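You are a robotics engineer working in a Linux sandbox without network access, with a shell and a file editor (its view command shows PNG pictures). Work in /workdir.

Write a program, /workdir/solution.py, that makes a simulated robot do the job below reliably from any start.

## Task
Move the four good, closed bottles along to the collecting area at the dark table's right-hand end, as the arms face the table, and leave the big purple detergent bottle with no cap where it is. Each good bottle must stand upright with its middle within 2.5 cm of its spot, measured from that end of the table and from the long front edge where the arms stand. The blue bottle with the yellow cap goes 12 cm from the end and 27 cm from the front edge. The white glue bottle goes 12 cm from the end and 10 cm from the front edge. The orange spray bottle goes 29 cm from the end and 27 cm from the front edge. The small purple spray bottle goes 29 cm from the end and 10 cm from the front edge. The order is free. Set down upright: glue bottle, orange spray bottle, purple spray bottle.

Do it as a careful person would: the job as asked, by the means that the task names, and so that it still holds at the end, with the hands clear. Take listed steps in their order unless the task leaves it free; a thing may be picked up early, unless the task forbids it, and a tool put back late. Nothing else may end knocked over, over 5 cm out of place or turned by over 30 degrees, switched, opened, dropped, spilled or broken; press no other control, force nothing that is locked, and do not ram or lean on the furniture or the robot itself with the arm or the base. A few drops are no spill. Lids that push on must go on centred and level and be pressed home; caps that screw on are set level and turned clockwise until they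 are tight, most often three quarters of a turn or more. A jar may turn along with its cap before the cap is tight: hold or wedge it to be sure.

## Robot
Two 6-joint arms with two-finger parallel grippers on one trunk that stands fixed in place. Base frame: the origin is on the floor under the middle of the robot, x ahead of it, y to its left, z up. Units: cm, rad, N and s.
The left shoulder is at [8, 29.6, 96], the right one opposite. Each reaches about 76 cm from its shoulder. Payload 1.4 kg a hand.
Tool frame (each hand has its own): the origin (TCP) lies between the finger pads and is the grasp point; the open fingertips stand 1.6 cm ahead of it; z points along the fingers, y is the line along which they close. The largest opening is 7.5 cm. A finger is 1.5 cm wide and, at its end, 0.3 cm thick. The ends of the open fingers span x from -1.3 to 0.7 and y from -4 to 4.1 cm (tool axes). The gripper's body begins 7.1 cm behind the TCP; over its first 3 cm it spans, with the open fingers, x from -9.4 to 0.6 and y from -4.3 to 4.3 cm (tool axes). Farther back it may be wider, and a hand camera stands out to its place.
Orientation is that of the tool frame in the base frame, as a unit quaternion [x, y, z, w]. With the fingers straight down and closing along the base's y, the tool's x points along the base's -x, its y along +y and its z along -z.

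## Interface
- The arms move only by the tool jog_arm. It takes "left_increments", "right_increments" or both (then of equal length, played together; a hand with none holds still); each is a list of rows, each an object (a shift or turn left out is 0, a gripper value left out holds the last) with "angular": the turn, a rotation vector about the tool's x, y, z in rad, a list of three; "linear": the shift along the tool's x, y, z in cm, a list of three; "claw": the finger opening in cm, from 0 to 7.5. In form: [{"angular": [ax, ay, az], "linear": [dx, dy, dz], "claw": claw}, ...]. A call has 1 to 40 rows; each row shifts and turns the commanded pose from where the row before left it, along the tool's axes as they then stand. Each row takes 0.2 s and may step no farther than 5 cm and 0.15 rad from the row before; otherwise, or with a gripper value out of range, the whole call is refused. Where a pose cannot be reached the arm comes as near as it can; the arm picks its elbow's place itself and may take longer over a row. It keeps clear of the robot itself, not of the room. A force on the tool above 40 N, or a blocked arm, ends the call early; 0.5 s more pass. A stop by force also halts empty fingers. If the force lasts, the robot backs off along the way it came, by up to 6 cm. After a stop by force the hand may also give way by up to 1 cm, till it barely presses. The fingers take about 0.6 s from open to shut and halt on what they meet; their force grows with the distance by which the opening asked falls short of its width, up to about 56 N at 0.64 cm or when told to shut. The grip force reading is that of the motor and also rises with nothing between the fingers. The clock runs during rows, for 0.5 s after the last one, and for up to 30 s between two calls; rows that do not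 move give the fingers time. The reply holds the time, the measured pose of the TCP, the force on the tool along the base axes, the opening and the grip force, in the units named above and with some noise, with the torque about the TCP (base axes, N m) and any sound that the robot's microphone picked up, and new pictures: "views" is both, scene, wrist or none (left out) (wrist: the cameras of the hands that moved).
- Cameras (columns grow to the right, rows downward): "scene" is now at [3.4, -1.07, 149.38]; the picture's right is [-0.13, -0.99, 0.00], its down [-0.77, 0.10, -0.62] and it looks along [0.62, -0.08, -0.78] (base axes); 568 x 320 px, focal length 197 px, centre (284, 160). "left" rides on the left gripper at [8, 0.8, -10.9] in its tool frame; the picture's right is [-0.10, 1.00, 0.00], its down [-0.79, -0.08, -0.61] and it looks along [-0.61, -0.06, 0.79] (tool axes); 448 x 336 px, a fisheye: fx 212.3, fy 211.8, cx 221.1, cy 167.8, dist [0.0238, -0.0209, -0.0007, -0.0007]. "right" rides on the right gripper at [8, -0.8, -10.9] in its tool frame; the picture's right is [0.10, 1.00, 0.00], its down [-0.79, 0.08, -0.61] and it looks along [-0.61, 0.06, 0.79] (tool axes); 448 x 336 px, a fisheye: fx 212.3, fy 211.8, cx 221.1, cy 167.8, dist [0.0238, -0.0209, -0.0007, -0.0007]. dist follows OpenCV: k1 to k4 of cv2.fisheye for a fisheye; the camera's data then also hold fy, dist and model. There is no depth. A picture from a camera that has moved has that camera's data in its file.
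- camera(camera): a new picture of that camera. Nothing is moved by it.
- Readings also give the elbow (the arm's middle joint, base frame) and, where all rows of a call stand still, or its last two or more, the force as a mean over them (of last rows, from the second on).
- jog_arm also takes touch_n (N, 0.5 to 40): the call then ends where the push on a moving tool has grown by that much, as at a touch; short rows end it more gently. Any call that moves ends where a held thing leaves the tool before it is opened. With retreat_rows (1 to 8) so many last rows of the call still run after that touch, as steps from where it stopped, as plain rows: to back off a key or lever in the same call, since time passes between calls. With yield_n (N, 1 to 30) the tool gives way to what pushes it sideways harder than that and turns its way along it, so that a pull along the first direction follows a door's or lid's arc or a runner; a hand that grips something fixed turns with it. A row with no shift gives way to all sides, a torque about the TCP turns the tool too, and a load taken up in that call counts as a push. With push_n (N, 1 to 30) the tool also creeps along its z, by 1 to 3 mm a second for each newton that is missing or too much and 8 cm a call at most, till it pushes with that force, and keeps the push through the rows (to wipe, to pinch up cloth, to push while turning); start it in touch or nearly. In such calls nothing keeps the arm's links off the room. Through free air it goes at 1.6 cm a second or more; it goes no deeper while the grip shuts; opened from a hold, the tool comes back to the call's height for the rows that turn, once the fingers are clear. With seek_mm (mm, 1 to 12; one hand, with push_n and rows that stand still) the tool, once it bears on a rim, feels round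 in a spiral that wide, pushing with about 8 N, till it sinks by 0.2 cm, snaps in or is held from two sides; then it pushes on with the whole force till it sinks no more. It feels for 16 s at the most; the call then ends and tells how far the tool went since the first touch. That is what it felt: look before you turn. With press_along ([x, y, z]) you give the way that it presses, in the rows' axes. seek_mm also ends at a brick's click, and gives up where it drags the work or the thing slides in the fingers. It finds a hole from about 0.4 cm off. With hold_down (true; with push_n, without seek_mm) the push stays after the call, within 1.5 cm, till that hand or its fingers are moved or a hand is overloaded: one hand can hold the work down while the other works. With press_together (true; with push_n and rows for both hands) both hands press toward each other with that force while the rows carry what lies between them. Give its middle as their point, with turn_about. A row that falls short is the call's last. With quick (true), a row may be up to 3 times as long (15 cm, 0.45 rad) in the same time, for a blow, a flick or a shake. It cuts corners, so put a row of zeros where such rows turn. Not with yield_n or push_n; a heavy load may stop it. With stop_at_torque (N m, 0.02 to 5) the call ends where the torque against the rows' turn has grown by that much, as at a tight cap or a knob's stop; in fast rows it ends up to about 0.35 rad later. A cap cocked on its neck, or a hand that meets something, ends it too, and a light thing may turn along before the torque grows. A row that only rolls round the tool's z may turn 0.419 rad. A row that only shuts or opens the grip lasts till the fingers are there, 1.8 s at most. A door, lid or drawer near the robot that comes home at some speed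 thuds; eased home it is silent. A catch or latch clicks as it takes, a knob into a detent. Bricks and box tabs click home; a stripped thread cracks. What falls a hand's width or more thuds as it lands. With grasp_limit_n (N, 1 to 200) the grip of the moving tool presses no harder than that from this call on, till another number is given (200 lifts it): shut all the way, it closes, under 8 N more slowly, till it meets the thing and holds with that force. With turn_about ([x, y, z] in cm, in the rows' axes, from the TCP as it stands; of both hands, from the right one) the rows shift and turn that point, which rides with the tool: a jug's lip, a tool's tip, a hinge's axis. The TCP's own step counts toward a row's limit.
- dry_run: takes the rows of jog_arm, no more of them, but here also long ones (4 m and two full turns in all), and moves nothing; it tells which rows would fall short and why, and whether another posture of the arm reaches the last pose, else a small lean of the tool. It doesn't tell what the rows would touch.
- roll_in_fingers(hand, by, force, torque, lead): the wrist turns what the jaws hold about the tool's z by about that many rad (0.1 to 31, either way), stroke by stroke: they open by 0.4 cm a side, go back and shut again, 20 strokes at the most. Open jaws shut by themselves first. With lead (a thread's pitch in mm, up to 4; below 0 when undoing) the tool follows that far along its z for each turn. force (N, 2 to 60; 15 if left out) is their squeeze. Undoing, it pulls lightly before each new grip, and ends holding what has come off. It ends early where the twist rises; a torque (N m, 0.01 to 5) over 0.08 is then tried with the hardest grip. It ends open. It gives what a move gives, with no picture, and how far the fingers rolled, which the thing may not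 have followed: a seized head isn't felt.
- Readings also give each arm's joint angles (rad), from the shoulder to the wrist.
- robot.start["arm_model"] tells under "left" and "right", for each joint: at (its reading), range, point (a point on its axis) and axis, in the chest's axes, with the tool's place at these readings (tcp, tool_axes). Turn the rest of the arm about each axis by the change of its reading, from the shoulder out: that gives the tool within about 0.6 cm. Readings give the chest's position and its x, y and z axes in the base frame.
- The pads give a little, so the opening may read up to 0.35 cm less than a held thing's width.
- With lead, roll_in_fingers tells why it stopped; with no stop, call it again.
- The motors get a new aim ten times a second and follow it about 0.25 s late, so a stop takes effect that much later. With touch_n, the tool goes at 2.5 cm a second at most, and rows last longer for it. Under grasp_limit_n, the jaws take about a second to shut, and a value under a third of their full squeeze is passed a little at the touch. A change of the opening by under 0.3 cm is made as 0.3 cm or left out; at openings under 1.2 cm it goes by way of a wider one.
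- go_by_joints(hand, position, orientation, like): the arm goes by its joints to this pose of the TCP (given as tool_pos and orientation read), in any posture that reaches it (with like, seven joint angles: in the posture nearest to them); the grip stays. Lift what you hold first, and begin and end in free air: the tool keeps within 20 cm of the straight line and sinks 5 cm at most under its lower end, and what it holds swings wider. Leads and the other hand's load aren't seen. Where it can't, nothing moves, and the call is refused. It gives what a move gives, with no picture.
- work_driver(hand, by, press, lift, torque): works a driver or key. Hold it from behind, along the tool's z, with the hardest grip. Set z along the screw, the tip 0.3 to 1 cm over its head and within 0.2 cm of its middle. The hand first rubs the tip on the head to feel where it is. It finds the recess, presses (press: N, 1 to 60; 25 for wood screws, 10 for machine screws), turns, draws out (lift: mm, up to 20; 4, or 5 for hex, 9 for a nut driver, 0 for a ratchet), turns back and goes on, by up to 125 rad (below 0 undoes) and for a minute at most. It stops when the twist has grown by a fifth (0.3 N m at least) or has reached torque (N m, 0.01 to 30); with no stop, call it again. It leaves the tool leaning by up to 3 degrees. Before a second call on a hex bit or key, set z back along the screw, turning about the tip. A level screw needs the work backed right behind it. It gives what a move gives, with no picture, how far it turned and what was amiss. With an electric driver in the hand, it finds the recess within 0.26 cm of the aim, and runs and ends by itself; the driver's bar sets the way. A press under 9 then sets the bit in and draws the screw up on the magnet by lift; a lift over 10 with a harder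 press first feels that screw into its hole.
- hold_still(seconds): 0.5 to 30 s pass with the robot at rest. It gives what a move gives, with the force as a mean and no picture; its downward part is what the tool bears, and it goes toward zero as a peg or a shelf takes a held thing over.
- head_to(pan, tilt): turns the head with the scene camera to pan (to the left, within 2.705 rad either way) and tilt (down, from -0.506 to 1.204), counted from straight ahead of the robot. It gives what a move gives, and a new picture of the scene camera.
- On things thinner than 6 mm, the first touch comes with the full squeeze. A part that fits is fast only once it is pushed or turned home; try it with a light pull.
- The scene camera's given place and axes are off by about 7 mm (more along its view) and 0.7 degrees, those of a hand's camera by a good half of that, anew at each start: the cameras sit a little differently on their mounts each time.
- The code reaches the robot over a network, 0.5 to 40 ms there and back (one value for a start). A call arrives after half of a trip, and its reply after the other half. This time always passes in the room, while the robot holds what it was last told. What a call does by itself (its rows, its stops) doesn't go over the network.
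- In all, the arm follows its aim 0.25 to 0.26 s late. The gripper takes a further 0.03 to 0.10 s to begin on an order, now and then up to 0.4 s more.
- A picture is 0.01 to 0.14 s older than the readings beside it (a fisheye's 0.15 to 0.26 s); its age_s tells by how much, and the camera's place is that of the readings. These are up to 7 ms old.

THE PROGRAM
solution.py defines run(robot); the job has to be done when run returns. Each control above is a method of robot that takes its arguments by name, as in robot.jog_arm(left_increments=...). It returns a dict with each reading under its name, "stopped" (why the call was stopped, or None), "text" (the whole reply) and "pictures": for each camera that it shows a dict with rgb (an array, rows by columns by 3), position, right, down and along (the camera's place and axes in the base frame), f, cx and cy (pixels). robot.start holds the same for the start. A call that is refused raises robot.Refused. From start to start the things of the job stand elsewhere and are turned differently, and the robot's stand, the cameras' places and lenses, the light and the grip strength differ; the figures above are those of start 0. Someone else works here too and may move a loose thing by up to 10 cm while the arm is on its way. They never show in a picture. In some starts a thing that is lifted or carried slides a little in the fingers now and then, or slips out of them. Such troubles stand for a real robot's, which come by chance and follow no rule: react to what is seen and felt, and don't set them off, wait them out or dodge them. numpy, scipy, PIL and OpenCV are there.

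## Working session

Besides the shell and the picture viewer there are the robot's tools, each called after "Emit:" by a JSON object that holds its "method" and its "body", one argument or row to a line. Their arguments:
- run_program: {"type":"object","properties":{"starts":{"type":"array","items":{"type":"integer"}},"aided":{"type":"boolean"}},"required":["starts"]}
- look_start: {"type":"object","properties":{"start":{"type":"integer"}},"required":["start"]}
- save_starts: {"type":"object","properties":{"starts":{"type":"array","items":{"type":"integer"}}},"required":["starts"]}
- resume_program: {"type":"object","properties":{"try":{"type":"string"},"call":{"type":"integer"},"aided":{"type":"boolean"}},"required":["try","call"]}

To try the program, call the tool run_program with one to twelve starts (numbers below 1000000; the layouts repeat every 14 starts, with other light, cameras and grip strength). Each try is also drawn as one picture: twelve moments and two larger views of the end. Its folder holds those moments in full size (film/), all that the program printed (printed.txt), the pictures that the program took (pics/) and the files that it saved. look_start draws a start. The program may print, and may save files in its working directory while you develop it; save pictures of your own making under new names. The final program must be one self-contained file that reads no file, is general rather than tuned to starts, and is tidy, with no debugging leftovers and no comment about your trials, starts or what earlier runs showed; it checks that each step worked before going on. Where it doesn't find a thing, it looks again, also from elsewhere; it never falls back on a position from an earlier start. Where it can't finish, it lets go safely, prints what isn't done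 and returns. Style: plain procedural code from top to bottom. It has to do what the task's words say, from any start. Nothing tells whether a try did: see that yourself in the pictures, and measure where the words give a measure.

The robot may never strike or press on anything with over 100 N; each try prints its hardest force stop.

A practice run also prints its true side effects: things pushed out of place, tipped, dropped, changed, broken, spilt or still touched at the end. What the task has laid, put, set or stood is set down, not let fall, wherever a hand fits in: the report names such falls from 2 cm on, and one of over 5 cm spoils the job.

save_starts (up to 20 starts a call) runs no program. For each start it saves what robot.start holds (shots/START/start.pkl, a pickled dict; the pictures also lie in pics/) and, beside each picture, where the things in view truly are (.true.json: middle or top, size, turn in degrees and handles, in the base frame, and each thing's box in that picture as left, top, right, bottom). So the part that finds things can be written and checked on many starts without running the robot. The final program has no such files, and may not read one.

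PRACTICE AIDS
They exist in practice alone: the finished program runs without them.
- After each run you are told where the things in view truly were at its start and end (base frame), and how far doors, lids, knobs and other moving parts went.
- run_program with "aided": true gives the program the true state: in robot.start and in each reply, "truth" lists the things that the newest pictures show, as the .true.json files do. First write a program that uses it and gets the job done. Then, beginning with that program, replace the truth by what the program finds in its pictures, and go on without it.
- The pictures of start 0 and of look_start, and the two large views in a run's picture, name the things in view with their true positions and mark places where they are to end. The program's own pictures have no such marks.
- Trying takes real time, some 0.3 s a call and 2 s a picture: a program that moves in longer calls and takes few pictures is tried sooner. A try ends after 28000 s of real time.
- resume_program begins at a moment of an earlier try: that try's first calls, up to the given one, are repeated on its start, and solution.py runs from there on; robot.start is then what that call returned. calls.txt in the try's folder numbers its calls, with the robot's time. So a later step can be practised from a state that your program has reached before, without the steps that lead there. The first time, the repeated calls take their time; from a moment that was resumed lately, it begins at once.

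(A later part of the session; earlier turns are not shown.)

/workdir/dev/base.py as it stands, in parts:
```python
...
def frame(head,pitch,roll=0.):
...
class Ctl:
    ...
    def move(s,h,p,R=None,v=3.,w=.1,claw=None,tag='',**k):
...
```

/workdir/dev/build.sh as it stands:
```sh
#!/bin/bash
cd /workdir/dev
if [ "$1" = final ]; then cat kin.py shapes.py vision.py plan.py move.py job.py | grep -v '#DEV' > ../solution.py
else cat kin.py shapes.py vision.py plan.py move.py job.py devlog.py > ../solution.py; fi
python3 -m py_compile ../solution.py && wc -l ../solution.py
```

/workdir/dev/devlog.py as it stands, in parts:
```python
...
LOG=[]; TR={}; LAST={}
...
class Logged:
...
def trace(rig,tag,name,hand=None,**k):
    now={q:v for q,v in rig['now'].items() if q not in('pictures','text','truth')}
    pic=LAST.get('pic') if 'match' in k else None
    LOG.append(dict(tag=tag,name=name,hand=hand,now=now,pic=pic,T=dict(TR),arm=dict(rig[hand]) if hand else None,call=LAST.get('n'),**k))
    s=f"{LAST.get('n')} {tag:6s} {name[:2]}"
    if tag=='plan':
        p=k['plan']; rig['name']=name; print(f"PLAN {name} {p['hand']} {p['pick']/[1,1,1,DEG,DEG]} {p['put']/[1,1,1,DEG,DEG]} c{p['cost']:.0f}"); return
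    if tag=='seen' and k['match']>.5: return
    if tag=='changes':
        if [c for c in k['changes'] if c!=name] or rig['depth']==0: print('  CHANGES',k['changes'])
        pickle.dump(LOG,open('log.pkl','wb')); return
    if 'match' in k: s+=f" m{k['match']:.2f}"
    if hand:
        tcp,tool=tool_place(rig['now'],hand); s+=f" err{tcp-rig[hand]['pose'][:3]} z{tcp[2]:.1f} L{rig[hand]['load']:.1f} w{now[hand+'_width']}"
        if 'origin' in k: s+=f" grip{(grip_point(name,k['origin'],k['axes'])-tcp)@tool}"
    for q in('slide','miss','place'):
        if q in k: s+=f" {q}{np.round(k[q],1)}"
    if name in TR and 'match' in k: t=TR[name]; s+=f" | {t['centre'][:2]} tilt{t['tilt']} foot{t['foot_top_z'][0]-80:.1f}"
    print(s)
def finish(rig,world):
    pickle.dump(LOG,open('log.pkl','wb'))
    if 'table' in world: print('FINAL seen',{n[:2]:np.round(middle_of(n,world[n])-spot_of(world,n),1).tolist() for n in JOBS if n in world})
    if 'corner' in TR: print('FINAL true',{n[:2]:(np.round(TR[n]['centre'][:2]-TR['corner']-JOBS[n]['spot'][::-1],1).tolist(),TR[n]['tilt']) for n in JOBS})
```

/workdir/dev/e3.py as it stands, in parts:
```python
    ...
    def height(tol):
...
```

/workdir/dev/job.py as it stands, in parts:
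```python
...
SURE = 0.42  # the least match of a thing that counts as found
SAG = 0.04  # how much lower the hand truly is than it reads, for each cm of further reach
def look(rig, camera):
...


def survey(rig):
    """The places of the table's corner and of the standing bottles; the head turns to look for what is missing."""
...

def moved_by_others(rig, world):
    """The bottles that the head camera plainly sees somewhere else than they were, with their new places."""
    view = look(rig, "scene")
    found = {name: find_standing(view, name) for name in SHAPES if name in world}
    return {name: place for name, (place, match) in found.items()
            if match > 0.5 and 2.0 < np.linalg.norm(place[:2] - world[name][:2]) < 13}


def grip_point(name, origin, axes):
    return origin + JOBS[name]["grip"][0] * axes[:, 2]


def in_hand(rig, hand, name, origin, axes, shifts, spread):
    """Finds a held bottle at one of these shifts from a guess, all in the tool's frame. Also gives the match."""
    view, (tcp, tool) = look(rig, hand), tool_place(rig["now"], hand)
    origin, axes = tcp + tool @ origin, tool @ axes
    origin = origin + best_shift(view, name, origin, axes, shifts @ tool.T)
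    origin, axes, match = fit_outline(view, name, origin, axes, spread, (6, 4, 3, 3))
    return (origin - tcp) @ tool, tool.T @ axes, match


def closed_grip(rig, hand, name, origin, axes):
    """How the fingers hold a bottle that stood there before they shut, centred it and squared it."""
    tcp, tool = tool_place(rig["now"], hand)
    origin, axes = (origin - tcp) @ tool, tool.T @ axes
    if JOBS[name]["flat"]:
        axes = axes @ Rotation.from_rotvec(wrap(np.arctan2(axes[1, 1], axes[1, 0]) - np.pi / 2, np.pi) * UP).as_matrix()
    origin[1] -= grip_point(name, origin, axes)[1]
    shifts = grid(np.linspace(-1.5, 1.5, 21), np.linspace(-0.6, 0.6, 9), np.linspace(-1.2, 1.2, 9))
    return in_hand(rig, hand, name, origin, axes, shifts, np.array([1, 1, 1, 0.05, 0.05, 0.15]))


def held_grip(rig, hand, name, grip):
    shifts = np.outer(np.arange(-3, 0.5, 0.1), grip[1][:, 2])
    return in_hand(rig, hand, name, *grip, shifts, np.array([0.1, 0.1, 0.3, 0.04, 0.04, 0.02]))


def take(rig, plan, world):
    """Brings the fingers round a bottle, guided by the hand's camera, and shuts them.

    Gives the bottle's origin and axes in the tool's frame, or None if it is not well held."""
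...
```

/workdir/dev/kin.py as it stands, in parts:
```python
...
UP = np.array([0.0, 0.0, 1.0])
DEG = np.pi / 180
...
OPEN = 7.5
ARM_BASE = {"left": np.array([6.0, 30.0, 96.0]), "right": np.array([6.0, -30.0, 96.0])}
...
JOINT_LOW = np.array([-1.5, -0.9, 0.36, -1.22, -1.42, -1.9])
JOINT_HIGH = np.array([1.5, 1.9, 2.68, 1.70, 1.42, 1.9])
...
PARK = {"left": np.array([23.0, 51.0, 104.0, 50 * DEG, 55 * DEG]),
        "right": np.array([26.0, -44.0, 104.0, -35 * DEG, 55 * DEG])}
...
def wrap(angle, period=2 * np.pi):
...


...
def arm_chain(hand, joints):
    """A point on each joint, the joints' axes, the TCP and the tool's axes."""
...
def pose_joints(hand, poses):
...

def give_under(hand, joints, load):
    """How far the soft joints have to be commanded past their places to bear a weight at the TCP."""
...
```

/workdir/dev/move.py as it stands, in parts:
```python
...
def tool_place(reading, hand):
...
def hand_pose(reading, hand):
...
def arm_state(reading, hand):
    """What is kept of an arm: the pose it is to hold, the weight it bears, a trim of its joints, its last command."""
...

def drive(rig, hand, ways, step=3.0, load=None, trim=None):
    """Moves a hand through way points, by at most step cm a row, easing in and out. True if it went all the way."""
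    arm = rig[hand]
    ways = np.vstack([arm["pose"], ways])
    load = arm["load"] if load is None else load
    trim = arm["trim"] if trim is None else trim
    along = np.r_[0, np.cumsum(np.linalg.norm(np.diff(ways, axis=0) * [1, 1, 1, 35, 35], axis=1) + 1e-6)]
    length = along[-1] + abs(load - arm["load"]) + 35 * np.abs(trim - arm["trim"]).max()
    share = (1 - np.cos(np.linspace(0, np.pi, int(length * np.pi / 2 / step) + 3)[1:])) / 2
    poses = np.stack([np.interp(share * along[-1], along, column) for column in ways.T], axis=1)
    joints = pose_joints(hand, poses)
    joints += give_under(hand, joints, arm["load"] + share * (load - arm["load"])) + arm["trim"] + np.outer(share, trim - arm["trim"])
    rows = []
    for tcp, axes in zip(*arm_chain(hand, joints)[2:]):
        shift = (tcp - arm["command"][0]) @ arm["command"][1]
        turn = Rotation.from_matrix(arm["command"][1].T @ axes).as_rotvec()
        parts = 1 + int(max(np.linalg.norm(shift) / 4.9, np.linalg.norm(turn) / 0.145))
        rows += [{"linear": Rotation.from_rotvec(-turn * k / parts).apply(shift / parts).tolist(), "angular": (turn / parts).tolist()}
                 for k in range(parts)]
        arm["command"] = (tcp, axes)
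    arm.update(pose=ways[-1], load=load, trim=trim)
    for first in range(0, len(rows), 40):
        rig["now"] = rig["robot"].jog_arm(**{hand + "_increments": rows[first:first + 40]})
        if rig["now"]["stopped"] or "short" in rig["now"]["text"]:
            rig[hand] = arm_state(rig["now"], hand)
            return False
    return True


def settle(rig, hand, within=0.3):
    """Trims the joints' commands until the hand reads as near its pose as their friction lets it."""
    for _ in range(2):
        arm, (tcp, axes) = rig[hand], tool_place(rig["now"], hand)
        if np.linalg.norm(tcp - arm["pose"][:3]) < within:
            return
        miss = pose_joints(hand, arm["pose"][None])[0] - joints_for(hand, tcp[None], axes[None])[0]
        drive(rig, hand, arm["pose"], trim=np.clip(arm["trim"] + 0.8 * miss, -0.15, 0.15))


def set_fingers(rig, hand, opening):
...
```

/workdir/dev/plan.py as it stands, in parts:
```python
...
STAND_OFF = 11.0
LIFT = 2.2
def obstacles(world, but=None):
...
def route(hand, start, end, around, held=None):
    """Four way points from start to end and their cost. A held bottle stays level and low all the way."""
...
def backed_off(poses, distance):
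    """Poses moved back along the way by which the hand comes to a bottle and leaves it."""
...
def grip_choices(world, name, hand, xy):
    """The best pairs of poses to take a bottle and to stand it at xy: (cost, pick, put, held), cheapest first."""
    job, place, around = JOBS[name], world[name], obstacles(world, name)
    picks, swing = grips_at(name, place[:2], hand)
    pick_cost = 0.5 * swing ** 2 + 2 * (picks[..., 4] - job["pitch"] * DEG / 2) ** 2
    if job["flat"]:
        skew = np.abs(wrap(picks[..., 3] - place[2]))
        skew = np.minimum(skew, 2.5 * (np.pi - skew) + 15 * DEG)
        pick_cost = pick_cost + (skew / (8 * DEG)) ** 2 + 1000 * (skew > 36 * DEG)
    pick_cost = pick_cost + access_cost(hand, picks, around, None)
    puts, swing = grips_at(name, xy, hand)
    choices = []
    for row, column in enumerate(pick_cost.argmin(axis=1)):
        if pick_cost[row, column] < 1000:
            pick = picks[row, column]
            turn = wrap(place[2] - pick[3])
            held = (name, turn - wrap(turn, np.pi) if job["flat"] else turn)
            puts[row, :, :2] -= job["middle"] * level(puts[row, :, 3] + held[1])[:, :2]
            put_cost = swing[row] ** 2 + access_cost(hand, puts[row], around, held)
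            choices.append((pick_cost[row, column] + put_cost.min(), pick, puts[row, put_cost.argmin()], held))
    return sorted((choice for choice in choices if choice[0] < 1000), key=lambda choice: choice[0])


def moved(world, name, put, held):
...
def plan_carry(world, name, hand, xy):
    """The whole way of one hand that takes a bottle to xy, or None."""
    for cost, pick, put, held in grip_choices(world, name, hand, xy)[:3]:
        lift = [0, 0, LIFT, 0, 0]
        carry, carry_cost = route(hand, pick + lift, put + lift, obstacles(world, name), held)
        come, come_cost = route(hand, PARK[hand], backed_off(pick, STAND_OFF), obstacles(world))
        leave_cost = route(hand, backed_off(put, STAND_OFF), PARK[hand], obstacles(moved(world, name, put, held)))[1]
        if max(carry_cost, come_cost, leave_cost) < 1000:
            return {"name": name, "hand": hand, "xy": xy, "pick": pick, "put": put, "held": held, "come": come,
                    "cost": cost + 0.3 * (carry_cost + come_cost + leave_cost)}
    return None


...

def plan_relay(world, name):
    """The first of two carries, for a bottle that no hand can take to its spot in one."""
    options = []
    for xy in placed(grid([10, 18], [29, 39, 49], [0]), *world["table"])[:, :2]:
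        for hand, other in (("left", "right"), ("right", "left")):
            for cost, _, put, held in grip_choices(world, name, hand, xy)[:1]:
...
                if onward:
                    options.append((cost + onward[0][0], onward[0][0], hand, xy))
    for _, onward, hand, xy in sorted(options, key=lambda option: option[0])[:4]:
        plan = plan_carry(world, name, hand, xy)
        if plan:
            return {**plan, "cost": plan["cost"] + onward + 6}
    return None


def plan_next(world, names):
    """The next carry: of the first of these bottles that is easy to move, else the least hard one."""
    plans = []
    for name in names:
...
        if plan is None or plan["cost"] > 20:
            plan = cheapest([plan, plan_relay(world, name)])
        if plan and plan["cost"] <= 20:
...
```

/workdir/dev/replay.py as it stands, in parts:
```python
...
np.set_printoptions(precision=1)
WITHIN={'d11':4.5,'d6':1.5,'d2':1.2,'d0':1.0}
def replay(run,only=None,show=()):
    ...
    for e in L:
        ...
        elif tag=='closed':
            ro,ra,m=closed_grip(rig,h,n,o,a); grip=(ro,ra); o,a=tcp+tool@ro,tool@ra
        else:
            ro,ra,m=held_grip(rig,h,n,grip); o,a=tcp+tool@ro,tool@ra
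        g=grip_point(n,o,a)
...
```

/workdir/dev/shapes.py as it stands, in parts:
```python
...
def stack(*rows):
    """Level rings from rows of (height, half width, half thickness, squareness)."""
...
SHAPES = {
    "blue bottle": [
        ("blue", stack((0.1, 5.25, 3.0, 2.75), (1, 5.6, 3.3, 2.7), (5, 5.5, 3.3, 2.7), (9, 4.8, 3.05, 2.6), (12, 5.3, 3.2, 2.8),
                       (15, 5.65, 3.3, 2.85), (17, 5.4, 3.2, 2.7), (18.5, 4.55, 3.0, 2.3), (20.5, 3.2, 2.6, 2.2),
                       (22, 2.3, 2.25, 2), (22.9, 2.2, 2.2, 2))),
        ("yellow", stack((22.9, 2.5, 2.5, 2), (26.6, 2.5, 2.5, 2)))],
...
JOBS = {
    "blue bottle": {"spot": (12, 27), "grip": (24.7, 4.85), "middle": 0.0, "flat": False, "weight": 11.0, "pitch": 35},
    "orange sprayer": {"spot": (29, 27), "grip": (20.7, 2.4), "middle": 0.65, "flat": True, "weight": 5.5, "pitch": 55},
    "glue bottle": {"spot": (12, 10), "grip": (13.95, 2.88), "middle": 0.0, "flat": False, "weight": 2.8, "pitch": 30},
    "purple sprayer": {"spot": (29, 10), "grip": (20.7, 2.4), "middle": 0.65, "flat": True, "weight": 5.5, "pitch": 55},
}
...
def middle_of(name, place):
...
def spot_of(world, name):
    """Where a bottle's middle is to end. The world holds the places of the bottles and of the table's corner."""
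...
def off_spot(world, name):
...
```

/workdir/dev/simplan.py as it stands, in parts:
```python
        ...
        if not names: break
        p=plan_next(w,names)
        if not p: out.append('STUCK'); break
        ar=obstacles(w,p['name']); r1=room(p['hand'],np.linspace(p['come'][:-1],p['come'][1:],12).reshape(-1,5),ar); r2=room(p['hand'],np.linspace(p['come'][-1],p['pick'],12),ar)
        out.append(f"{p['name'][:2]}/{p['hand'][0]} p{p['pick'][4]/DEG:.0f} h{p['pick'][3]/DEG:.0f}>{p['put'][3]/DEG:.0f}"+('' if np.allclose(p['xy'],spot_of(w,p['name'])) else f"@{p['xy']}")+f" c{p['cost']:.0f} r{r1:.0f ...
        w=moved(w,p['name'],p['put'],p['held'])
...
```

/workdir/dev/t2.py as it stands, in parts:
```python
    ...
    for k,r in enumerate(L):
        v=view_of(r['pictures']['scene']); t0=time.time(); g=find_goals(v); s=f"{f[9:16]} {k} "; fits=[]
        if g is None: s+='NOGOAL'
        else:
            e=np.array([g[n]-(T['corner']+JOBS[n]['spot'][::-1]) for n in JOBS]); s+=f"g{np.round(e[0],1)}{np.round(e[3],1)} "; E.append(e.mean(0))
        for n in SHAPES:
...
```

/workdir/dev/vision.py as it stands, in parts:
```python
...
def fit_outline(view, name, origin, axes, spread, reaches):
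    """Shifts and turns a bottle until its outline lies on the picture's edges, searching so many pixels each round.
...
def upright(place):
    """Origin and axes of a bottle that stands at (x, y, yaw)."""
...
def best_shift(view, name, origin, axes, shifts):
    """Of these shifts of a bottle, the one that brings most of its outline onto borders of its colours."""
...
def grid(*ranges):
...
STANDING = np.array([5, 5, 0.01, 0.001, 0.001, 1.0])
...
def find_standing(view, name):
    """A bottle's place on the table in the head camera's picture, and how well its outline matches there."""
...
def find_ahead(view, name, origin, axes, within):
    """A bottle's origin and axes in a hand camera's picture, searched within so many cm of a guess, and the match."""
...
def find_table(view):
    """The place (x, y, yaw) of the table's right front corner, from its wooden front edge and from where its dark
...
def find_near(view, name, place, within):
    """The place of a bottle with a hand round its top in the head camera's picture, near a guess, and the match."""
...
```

```bash
cd /workdir && python3 - <<'EOF'
import pickle
s=pickle.load(open('shots/0/start.pkl','rb'))
print([(round(j['at'],2),j['range']) for j in s['arm_model']['left']['joints']] if 'joints' in s['arm_model']['left'] else s['arm_model']['left'])
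print([(round(j['at'],2),j['range']) for j in s['arm_model']['right']['joints']])
exec(open('dev/kin.py').read())
print(pose_joints('left',np.array([[29.82, 24.37, 88.52,0,np.pi/2]])))
EOF
python3 - <<'EOF'
s=open('/workdir/dev/job.py').read()
a=s.index('def moved_by_others'); 
s=s[:a]+'''def moved_by_others(rig, world):
    """The bottles that the head camera plainly sees somewhere else than they were, with their new places."""
    view, changes = look(rig, "scene"), {}
    for name in [name for name in SHAPES if name in world]:
        place, match = find_standing(view, name)
        before = fit_outline(view, name, *upright(world[name]), 0.1 * STANDING, (2, 1.5))[2]
        if match > max(SURE, before + 0.15) and 2.0 < np.linalg.norm(place[:2] - world[name][:2]) < 13:
            changes[name] = place
    return changes


def grip_point(name, origin, axes):
    return origin + JOBS[name]["grip"][0] * axes[:, 2]


def hanging(name, grip):
    """How far a bottle's place of grip lies below the TCP. A grip is the bottle's origin and axes in the tool's frame."""
    return -grip_point(name, *grip) @ grip[1][:, 2]


def in_hand(rig, hand, name, grip, shifts, spread):
    """Finds a held bottle at one of these shifts from a grip. Gives the grip as it is, and the match."""
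    view, (tcp, tool) = look(rig, hand), tool_place(rig["now"], hand)
    origin, axes = tcp + tool @ grip[0], tool @ grip[1]
    origin = origin + best_shift(view, name, origin, axes, shifts @ tool.T)
    origin, axes, match = fit_outline(view, name, origin, axes, spread, (6, 4, 3, 3))
    trace(rig, "closed" if len(shifts) > 100 else "held", name, hand, origin=origin, axes=axes, match=match)  #DEV
    return ((origin - tcp) @ tool, tool.T @ axes), match


def closed_grip(rig, hand, name, origin, axes):
    """How the fingers hold a bottle that stood there before they shut, centred it and squared it."""
    tcp, tool = tool_place(rig["now"], hand)
    origin, axes = (origin - tcp) @ tool, tool.T @ axes
    if JOBS[name]["flat"]:
        axes = axes @ Rotation.from_rotvec(wrap(np.arctan2(axes[1, 1], axes[1, 0]) - np.pi / 2, np.pi) * UP).as_matrix()
    origin[1] -= grip_point(name, origin, axes)[1]
    shifts = grid(np.linspace(-1.5, 1.5, 21), np.linspace(-0.6, 0.6, 9), np.linspace(-1.2, 1.2, 9))
    return in_hand(rig, hand, name, (origin, axes), shifts, np.array([1, 1, 1, 0.05, 0.05, 0.15]))


def held_grip(rig, hand, name, grip):
    """How the fingers hold a bottle now, which may have slid down in them."""
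    shifts = np.outer(np.arange(-3, 0.5, 0.1), grip[1][:, 2])
    return in_hand(rig, hand, name, grip, shifts, np.array([0.1, 0.1, 0.3, 0.04, 0.04, 0.02]))


def full_width(rig, hand, name):
    return abs(rig["now"][hand + "_width"] - JOBS[name]["grip"][1]) < 0.3


def let_go(rig, hand):
    set_fingers(rig, hand, min(OPEN, rig["now"][hand + "_width"] + 0.8))
    set_fingers(rig, hand, OPEN)


def take(rig, plan, world):
    """Brings the fingers round a bottle, guided by the hand's camera, and shuts them. Gives the grip, or None."""
    hand, name, pick = plan["hand"], plan["name"], plan["pick"].copy()
    origin, axes = upright(world[name])
    for distance, within in ((STAND_OFF, 4.5), (6.0, 1.8), (2.5, 1.3), (0.0, 1.0), (0.0, 1.3), (0.0, 1.3), (0.0, 1.3)):
        if not drive(rig, hand, backed_off(pick, distance), 2):
            return None
        settle(rig, hand)
        origin, axes, match = find_ahead(look(rig, hand), name, origin, axes, within)
        trace(rig, f"d{distance:.0f}", name, hand, origin=origin, axes=axes, match=match)  #DEV
        seen = grip_point(name, origin, axes)
        if match < (0.5 if distance > 3 else 0.3) or np.linalg.norm(seen - pick[:3]) > 1.6 * within + 0.8:
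            return None
        pick[:3] = seen
        miss = (seen - rig["now"][hand + "_tool_pos"]) @ Rotation.from_rotvec(pick[3] * UP).as_matrix()
        if distance == 0 and np.all(np.abs(miss) < [0.7, 0.6, 0.6 * JOBS[name]["play"]]):
            set_fingers(rig, hand, 0.0)
            grip, match = closed_grip(rig, hand, name, origin, axes)
            if full_width(rig, hand, name) and abs(hanging(name, grip)) < 0.8 * JOBS[name]["play"]:
                return grip
            let_go(rig, hand)
    return None


def bear(rig, hand, name):
    """Adjusts the weight that the arm is told to bear, within reason, until the hand is at its height."""
    weight = JOBS[name]["weight"]
    for _ in range(5):
        low = rig[hand]["pose"][2] - rig["now"][hand + "_tool_pos"][2]
        load = np.clip(rig[hand]["load"] + np.clip(low, -1, 1), 0.8 * weight - 1.2, 1.25 * weight + 1.2)
        if abs(low) < 0.4 or abs(load - rig[hand]["load"]) < 0.05:
            break
        if not drive(rig, hand, rig[hand]["pose"], 1, load=load):
            return False
    return True


def standing_height(hand, pose, start):
    """The height that the hand reads at this pose with the bottle on the table, from what it read at the start."""
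    reach, start_reach = (np.linalg.norm(p[:2] - ARM_BASE[hand][:2]) for p in (pose, start))
    return start[2] + SAG * (reach - start_reach)


def set_down(rig, hand, height):
    """Lowers the bottle, lets the table take its weight and leaves the arm without strain at the height it has then."""
    pose = rig[hand]["pose"].copy()
    pose[2] = height - 0.5
    drive(rig, hand, pose, 0.5)
    drive(rig, hand, pose, 1, load=-1.0)
    pose[2] = rig["now"][hand + "_tool_pos"][2]
    drive(rig, hand, pose, 1, load=0.0)


def carry(rig, hand, name, grip, ways):
    """Lifts the bottle a little, takes it along the way points in short stages, and sets it down.

    It is set down early if it slides too far in the fingers. Gives the grip if it got to the end, else None."""
    start, first = hand_pose(rig["now"], hand), hanging(name, grip)
    along = np.r_[0, np.cumsum(np.linalg.norm(np.diff(ways, axis=0) * [1, 1, 0, 12, 12], axis=1) + 1e-6)]
    marks = np.linspace(0, along[-1], int(along[-1] / 10) + 2)
    slide = 0.0
    for last, mark in zip(np.r_[0, marks], marks):
        steps = np.r_[along[(along > last) & (along < mark)], mark]
        stage = np.stack([np.interp(steps, along, column) for column in ways.T], axis=1)
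        stage[:, 2] = [standing_height(hand, pose, start) + LIFT + slide for pose in stage]
        going = drive(rig, hand, stage, 2) if mark else drive(rig, hand, stage, 1, load=JOBS[name]["weight"])
        going = going and bear(rig, hand, name) and full_width(rig, hand, name)
        if going:
            now, match = held_grip(rig, hand, name, grip)
            slide = max(0.0, hanging(name, now) - first)
            going = match > 0.25 and first + slide < 1.2 * JOBS[name]["play"]
        if not going:
            rig["now"] = rig["robot"].hold_still(seconds=1.0)
            break
    if rig["now"][hand + "_width"] < 0.3:
        trace(rig, "lost", name, hand)  #DEV
        rig[hand] = arm_state(rig["now"], hand)
        return None
    set_down(rig, hand, standing_height(hand, rig[hand]["pose"], start) + slide)
    trace(rig, "down", name, hand)  #DEV
    return now if going else None


def deliver(rig, plan, world, grip):
    """Carries the held bottle to where the plan wants it, and on by what the head camera then shows to be missing."""
    hand, name, held = plan["hand"], plan["name"], plan["held"]
    shift = np.r_[rig[hand]["pose"][:3] - plan["pick"][:3], 0, 0]
    lift = np.array([0, 0, LIFT, 0, 0])
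    ways, cost = route(hand, plan["pick"] + lift, plan["put"] + lift, obstacles(world, name), held)
    grip = carry(rig, hand, name, grip, ways + np.outer([1, 1, 0.7, 0.5], shift)) if cost < 1000 else None
    for limit in (1.0, 1.2):
        if grip is None or not plan["last"]:
            return
        place, match = find_near(look(rig, "scene"), name, moved(world, name, plan["put"], held)[name], 4.0)
        miss = spot_of(world, name) - middle_of(name, place)
        trace(rig, "near", name, hand, place=place, match=match, miss=miss, shift=shift)  #DEV
        if match < 0.4 or np.linalg.norm(miss) < limit:
            return
        grip = carry(rig, hand, name, grip, rig[hand]["pose"] + np.outer([0, 1], np.r_[miss, 0, 0, 0]))


def withdraw(rig, hand, name, world):
    """Opens the fingers, backs away from the bottle and parks the hand."""
    if rig["now"][hand + "_width"] < OPEN - 0.3:
        let_go(rig, hand)
        trace(rig, "open", name, hand)  #DEV
    distance = np.linalg.norm(rig[hand]["pose"][:3] - grip_point(name, *upright(world[name])))
    drive(rig, hand, backed_off(rig[hand]["pose"], np.clip(STAND_OFF + 3 - distance, 0, STAND_OFF)), 2)
    drive(rig, hand, route(hand, rig[hand]["pose"], PARK[hand], obstacles(world))[0], 4, trim=np.zeros(6))


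def move_bottle(rig, plan, world):
    """One try at a planned carry; it ends with the hand empty and parked. True if the bottle was taken."""
    hand, name, grip = plan["hand"], plan["name"], None
    trace(rig, "plan", name, plan=plan, world=world)  #DEV
    arrived = drive(rig, hand, plan["come"], 4)
    changes = moved_by_others(rig, world)
    trace(rig, "changes", name, changes=changes, match=0)  #DEV
    if arrived and not changes:
        grip = take(rig, plan, world)
        changes = moved_by_others(rig, world)
        trace(rig, "changes", name, changes=changes, match=0)  #DEV
    world = {**world, **changes}
    if grip:
        deliver(rig, plan, world, grip)
        world = moved(world, name, rig[hand]["pose"], plan["held"])
    withdraw(rig, hand, name, world)
    return grip is not None


def run(robot):
    robot = Logged(robot)  #DEV
    rig = {"robot": robot, "now": robot.start, **{hand: arm_state(robot.start, hand) for hand in ARM_BASE}}
    for hand in ARM_BASE:
        _, y, z, _, pitch = rig[hand]["pose"]
        drive(rig, hand, [[23, y, z + 1, 0, pitch], [23, y, 104, 0, 70 * DEG], PARK[hand]])
    world, failed = survey(rig), []
    for _ in range(20):
        names = [name for name in JOBS if name in world and "table" in world and off_spot(world, name) > 1.4]
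        plan = plan_next(world, names, failed)
        if plan is None:
            break
        failed = [] if move_bottle(rig, plan, world) else failed + [plan]
        world = survey(rig)
    for name in JOBS:
        if "table" not in world or name not in world:
            print(f"Not done: the {name} or the table's corner is not to be seen standing.")
        elif off_spot(world, name) > 2.5:
            print(f"Not done: the {name} stands {off_spot(world, name):.1f} cm from its spot.")
    finish(rig, world)  #DEV
'''
open('/workdir/dev/job.py','w').write(s)
EOF
grep -n "failed\|def grip_choices\|def plan_carry\|grip_choices(\|plan_carry(" dev/plan.py
```

```text
{'at': [0.19164, 0.13177, 0.0, 2.07048, 0.93969, 1.5612, 0.19042], 'range': [[-2.58309, 3.01942], [-1.53589, 2.05949], [0.0, 0.0], [0.03491, 3.05433], [-1.53589, 1.53589], [0.03491, 3.10669], [-2.05949, 2.05949]], 'point': [[6.0, 30.0, -4.09], [7.96, 29.62, 0.0], [7.96, 29.62, 0.0], [11.37, 28.96, 26.17], [34.26, 24.52, 16.55], [38.14, 23.77, 9.15], [34.25, 24.49, 5.62]], 'axis': [[0.0, 0.0, -1.0], [0.1904, 0.9817, 0.0], [0.0, 0.0, 0.0], [0.1904, 0.9817, 0.0], [0.1904, 0.9817, 0.0], [0.9817, -0.1904, -0.0002], [0.002, 0.0094, 1.0]], 'slides': [False, False, False, False, False, False, False], 'tcp': [29.82, 24.37, -7.47], 'tool_axes': [[-1.0, 0.0012, 0.002], [0.0012, 1.0, -0.0094], [-0.002, -0.0094, -1.0]]}
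80:def grip_choices(world, name, hand, xy):
107:def plan_carry(world, name, hand, xy):
109:    for cost, pick, put, held in grip_choices(world, name, hand, xy)[:3]:
129:            for cost, _, put, held in grip_choices(world, name, hand, xy)[:1]:
130:                onward = grip_choices(moved(world, name, put, held), name, other, spot_of(world, name))
134:        plan = plan_carry(world, name, hand, xy)
144:        plan = cheapest(plan_carry(world, name, hand, spot_of(world, name)) for hand in ARM_BASE)Traceback (most recent call last):
  File "<stdin>", line 4, in <module>
KeyError: 'joints'
```

```bash
cd /workdir && python3 - <<'EOF'
s=open('dev/shapes.py').read()
s=s.replace('"grip": (24.7, 4.85),','"grip": (24.7, 4.82), "play": 1.0,').replace('"grip": (20.7, 2.4),','"grip": (20.7, 2.4), "play": 1.0,').replace('"grip": (13.95, 2.88),','"grip": (13.95, 2.83), "play": 0.7,')
open('dev/shapes.py','w').write(s)

s=open('dev/plan.py').read()
s=s.replace('def grip_choices(world, name, hand, xy):\n    """The best pairs of poses to take a bottle and to stand it at xy: (cost, pick, put, held), cheapest first."""',
 'def grip_choices(world, name, hand, xy, failed):\n    """The best pairs of poses to take a bottle and to stand it at xy: (cost, pick, put, held), cheapest first.\n\n    Poses like those in failed, which did not get a bottle, cost more."""')
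s=s.replace('''    if job["flat"]:
        skew =''','''    for pose in failed:
        pick_cost = pick_cost + 8 * np.exp(-np.sum(((picks - pose) / [3, 3, 3, 0.4, 0.25]) ** 2, axis=-1))
    if job["flat"]:
        skew =''')
s=s.replace('def plan_carry(world, name, hand, xy):','def plan_carry(world, name, hand, xy, failed):').replace('grip_choices(world, name, hand, xy)[','grip_choices(world, name, hand, xy, failed)[')
s=s.replace('name, other, spot_of(world, name))','name, other, spot_of(world, name), [])').replace('def plan_relay(world, name):','def plan_relay(world, name, failed):')
s=s.replace('plan = plan_carry(world, name, hand, xy)','plan = plan_carry(world, name, hand, xy, failed)').replace('plan_carry(world, name, hand, spot_of(world, name))','plan_carry(world, name, hand, spot_of(world, name), failed)')
s=s.replace('plan_relay(world, name)]','plan_relay(world, name, failed)]').replace('def plan_next(world, names):','def plan_next(world, names, failed):')
s=s.replace('"hand": hand, "xy": xy, "pick": pick, "put": put, "held": held, "come": come,','"hand": hand, "pick": pick, "put": put, "held": held, "come": come, "last": True,')
s=s.replace('return {**plan, "cost"','return {**plan, "last": False, "cost"')
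open('dev/plan.py','w').write(s)

s=open('dev/job.py').read()
s=s.replace('failed + [plan]','failed + [plan["pick"]]')
open('dev/job.py','w').write(s)

s=open('dev/move.py').read()
a=s.index('def drive'); b=s.index('def settle')
s=s[:a]+'''def commands(hand, poses, loads, trims):
    """The places and axes to command, so that the soft arm comes to these poses with these weights on it."""
    joints = pose_joints(hand, poses)
    joints = np.clip(joints + give_under(hand, joints, loads) + trims, JOINT_LOW - 0.05, JOINT_HIGH + 0.05)
    return list(zip(*arm_chain(hand, joints)[2:]))


def drive(rig, hand, ways, step=3.0, load=None, trim=None):
    """Moves a hand through way points, by at most step cm a row, easing in and out. True if it went all the way."""
    arm = rig[hand]
    ways = np.vstack([arm["pose"], ways])
    load = arm["load"] if load is None else load
    trim = arm["trim"] if trim is None else trim
    along = np.r_[0, np.cumsum(np.linalg.norm(np.diff(ways, axis=0) * [1, 1, 1, 35, 35], axis=1) + 1e-6)]
    length = along[-1] + abs(load - arm["load"]) + 35 * np.abs(trim - arm["trim"]).max()
    share = (1 - np.cos(np.linspace(0, np.pi, int(length * np.pi / 2 / step) + 3)[1:])) / 2
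    poses = np.stack([np.interp(share * along[-1], along, column) for column in ways.T], axis=1)
    rows = []
    for tcp, axes in commands(hand, poses, arm["load"] + share * (load - arm["load"]), arm["trim"] + np.outer(share, trim - arm["trim"])):
        shift = (tcp - arm["command"][0]) @ arm["command"][1]
        turn = Rotation.from_matrix(arm["command"][1].T @ axes).as_rotvec()
        parts = 1 + int(max(np.linalg.norm(shift) / 4.9, np.linalg.norm(turn) / 0.145))
        rows += [{"linear": Rotation.from_rotvec(-turn * k / parts).apply(shift / parts).tolist(), "angular": (turn / parts).tolist()}
                 for k in range(parts)]
        arm["command"] = (tcp, axes)
    arm.update(pose=ways[-1], load=load, trim=trim)
    for first in range(0, len(rows), 40):
        rig["now"] = rig["robot"].jog_arm(**{hand + "_increments": rows[first:first + 40]})
        if rig["now"]["stopped"]:
            rig[hand] = arm_state(rig["now"], hand)
            return False
        if "short" in rig["now"]["text"]:
            arm["pose"] = hand_pose(rig["now"], hand)
            arm["command"] = commands(hand, arm["pose"][None], load, trim)[0]
            return False
    return True


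'''+s[b:]
open('dev/move.py','w').write(s)

s=open('dev/devlog.py').read()
s=s.replace("""        if [c for c in k['changes'] if c!=name] or rig['depth']==0: print('  CHANGES',k['changes'])
        pickle.dump(LOG,open('log.pkl','wb')); return""","""        if k['changes']: print(LAST['n'],'CHANGES',k['changes'],{n:TR[n]['centre'] for n in k['changes'] if n in TR})
        return""")
s=s.replace("""    print(s)
def finish""","""    print(s)
    if tag=='open': pickle.dump(LOG,open('log.pkl','wb'))
def finish""")
s=s.replace("""    if 'table' in world: print('FINAL seen'""","""    print('\\n'*1500)
    print('TRIES',' '.join((e['name'][:2]+'/'+e['plan']['hand'][0]) if e['tag']=='plan' else e['tag'] if e['tag'] in('lost','near') else 'MOVED' if e.get('changes') else '' for e in LOG if e['tag'] in('plan','lost','near') or e.get('changes')))
    if 'table' in world: print('FINAL seen'""").replace("'\\n'*1500","' '*1800")
open('dev/devlog.py','w').write(s)
s=open('dev/simplan.py').read()
s=s.replace("plan_next(w,names)","plan_next(w,names,[])").replace("""('' if np.allclose(p['xy'],spot_of(w,p['name'])) else f"@{p['xy']}")""","""('' if p['last'] else f"@{p['put'][:2]}")""")
open('dev/simplan.py','w').write(s)
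s=open('dev/replay.py').read()
s=s.replace("ro,ra,m=closed_grip","(ro,ra),m=closed_grip").replace("ro,ra,m=held_grip","(ro,ra),m=held_grip").replace("WITHIN={'d11':4.5,'d6':1.5,'d2':1.2,'d0':1.0}","WITHIN={'d11':4.5,'d6':1.8,'d2':1.3,'d0':1.0}\ndef trace(*a,**k): pass")
open('dev/replay.py','w').write(s)
s=open('dev/t2.py').read()
s=s.replace("g=find_goals(v);","tb,tm=find_table(v); g={n:spot_of({'table':tb},n) for n in JOBS};").replace('''s+=f"g{np.round(e[0],1)}{np.round(e[3],1)} "''','''s+=f"t{tm:.2f}"''')
open('dev/t2.py','w').write(s)
EOF
python3 dev/simplan.py 1 && dev/build.sh && python3 dev/t2.py | cut -c7-
```

```text
1 bl/r p5 h49>4 c3 r9,9 | or/l p20 h65>-35 c13 r6,5 | gl/r p20 h58>-19 c2 r9,7 | pu/l p25 h67>-46 c11 r9,9 2s
922 ../solution.py
8 0 t0.71|bl  0.1 -0.4    1 m0.68|gl  0.4 -0.2   10 m0.76|or  0.3 -0.6   -7 m0.73|pu  0.5 -0.2   -2 m0.57|de  0.4 -0.2   -6 m0.59 1.3s
8 1 t0.68|bl  0.0 -0.6    1 m0.67|gl  0.6 -0.3  -18 m0.72|or  0.2 -0.8   -5 m0.65|pu  0.4 -0.5   -2 m0.60|de  0.3 -0.4   -6 m0.56 1.4s
1 0 t0.94|bl  2.4  0.0    1 m0.78|gl  2.3 -0.0    3 m0.78|or  2.2  0.1   -7 m0.74|pu  1.7 -0.2   -1 m0.67|de  1.7  0.3   -4 m0.62 1.3s
1 1 t0.81|bl  1.8 -0.4    1 m0.84|gl  1.9 -0.4    4 m0.77|or  1.4 -0.6   -3 m0.76|pu  1.1 -0.9   -1 m0.64|de  0.5 -1.0   -5 m0.47 1.5s
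2 0 t0.96|bl  1.3 -0.8  -10 m0.54|gl  2.0 -0.3   -9 m0.73|or  1.2 -0.8   -1 m0.63|pu  1.4 -1.0   -2 m0.58|de  1.9  0.4   -8 m0.52 1.4s
2 1 t0.90|bl  0.6 -1.4  -13 m0.52|gl  1.4 -0.7  -11 m0.74|or  0.5 -1.5   -3 m0.61|pu  0.5 -2.0   -2 m0.54|de  0.9 -1.4   -0 m0.35 1.5s
3 0 t1.00|bl -0.2  0.4    0 m0.71|gl  0.4  0.8   -1 m0.83|or  0.5  0.4   -3 m0.79|pu  0.6  1.0   -3 m0.73|de  0.6  1.1   -1 m0.69 1.5s
3 1 t0.91|bl  0.5  0.1    3 m0.76|gl  0.9  0.6   18 m0.82|or  1.1  0.2   -3 m0.81|pu  1.0  0.7   -2 m0.68|de  1.2  0.8   -1 m0.63 1.6s
4 0 t1.19|bl -1.1 -0.0   -2 m0.73|gl -0.6  0.1    2 m0.82|or -0.9 -0.2    1 m0.72|pu -0.8 -0.2   -1 m0.74|de -0.7  0.0   -5 m0.59 1.6s
4 1 t1.08|bl -1.3 -0.2  -10 m0.67|gl -0.6  0.1    1 m0.81|or -1.0 -0.3    1 m0.68|pu -0.8 -0.3   -2 m0.75|de -0.8  0.0   -4 m0.51 1.7s
5 0 t1.00|bl  0.3  0.7   -7 m0.65|gl  0.6  0.9   -1 m0.81|or -0.0  0.7   -3 m0.71|pu  0.2  0.7    0 m0.59|de -0.3  0.8   -3 m0.45 1.6s
5 1 t0.88|bl  0.3  0.6   -9 m0.61|gl  0.6  0.8   -1 m0.78|or  0.0  0.7   -3 m0.66|pu  0.2  0.7    0 m0.53|de -0.3  1.3   -6 m0.45 1.7s
6 0 t0.88|bl  0.2 -1.9  -17 m0.70|gl  0.1 -1.6   14 m0.74|or  0.1 -1.8   -2 m0.73|pu  0.2 -1.9   -5 m0.66|de  0.2 -1.5   -5 m0.58 1.5s
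6 1 t0.78|bl -0.2 -1.8   -4 m0.74|gl  0.0 -1.5  -12 m0.71|or -0.2 -1.8   -3 m0.72|pu  0.0 -1.6   -0 m0.63|de -0.3 -2.0   -2 m0.50 1.9s
7 0 t0.89|bl  0.3 -0.3   -3 m0.74|gl  0.5  0.2    7 m0.78|or  0.3 -0.1   -4 m0.62|pu  0.1  0.2   -0 m0.64|de  0.1  0.7   -2 m0.58 1.3s
7 1 t0.79|bl  0.6 -0.2   -1 m0.71|gl  0.7  0.4    7 m0.75|or  0.4  0.1   -2 m0.61|pu  0.2  0.3    3 m0.61|de  0.3  0.7   -2 m0.58 1.4s
8 0 t1.05|bl  0.6  0.1    1 m0.76|gl  0.9  0.6   -6 m0.70|or  0.7  0.3   -2 m0.58|pu  0.5  0.1    2 m0.69|de  0.6  0.8   -1 m0.70 1.5s
8 1 t0.95|bl  0.9  0.1   -1 m0.74|gl  1.1  0.6   -6 m0.72|or  0.8  0.3   -3 m0.55|pu  0.7  0.1    1 m0.66|de  0.7  0.8   -0 m0.70 1.6s
9 0 t0.91|bl  1.2  0.0   -5 m0.71|gl  1.3  0.1    4 m0.72|or  1.6  0.6   -2 m0.57|pu  1.4  0.6    8 m0.58|de  1.7  1.4   -3 m0.62 1.4s
9 1 t0.81|bl  1.4 -0.0    3 m0.72|gl  1.6 -0.1    1 m0.70|or  1.7  0.3   -2 m0.56|pu  1.4  0.3   14 m0.54|de  1.8  0.9   -0 m0.59 1.5s
0 0 t0.89|bl -0.3 -0.1   -4 m0.62|gl -0.3  0.2    3 m0.76|or -0.2 -0.1   -4 m0.66|pu -0.1  0.0    0 m0.70|de -0.2 -0.0   -1 m0.60 1.4s
0 1 t0.81|bl -0.2 -0.2    1 m0.74|gl -0.1  0.2    3 m0.90|or  0.1 -0.0   -3 m0.61|pu  0.0  0.0   -0 m0.68|de -0.0  0.0   -1 m0.59 1.4s
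0.02] [0.96 0.89]
```

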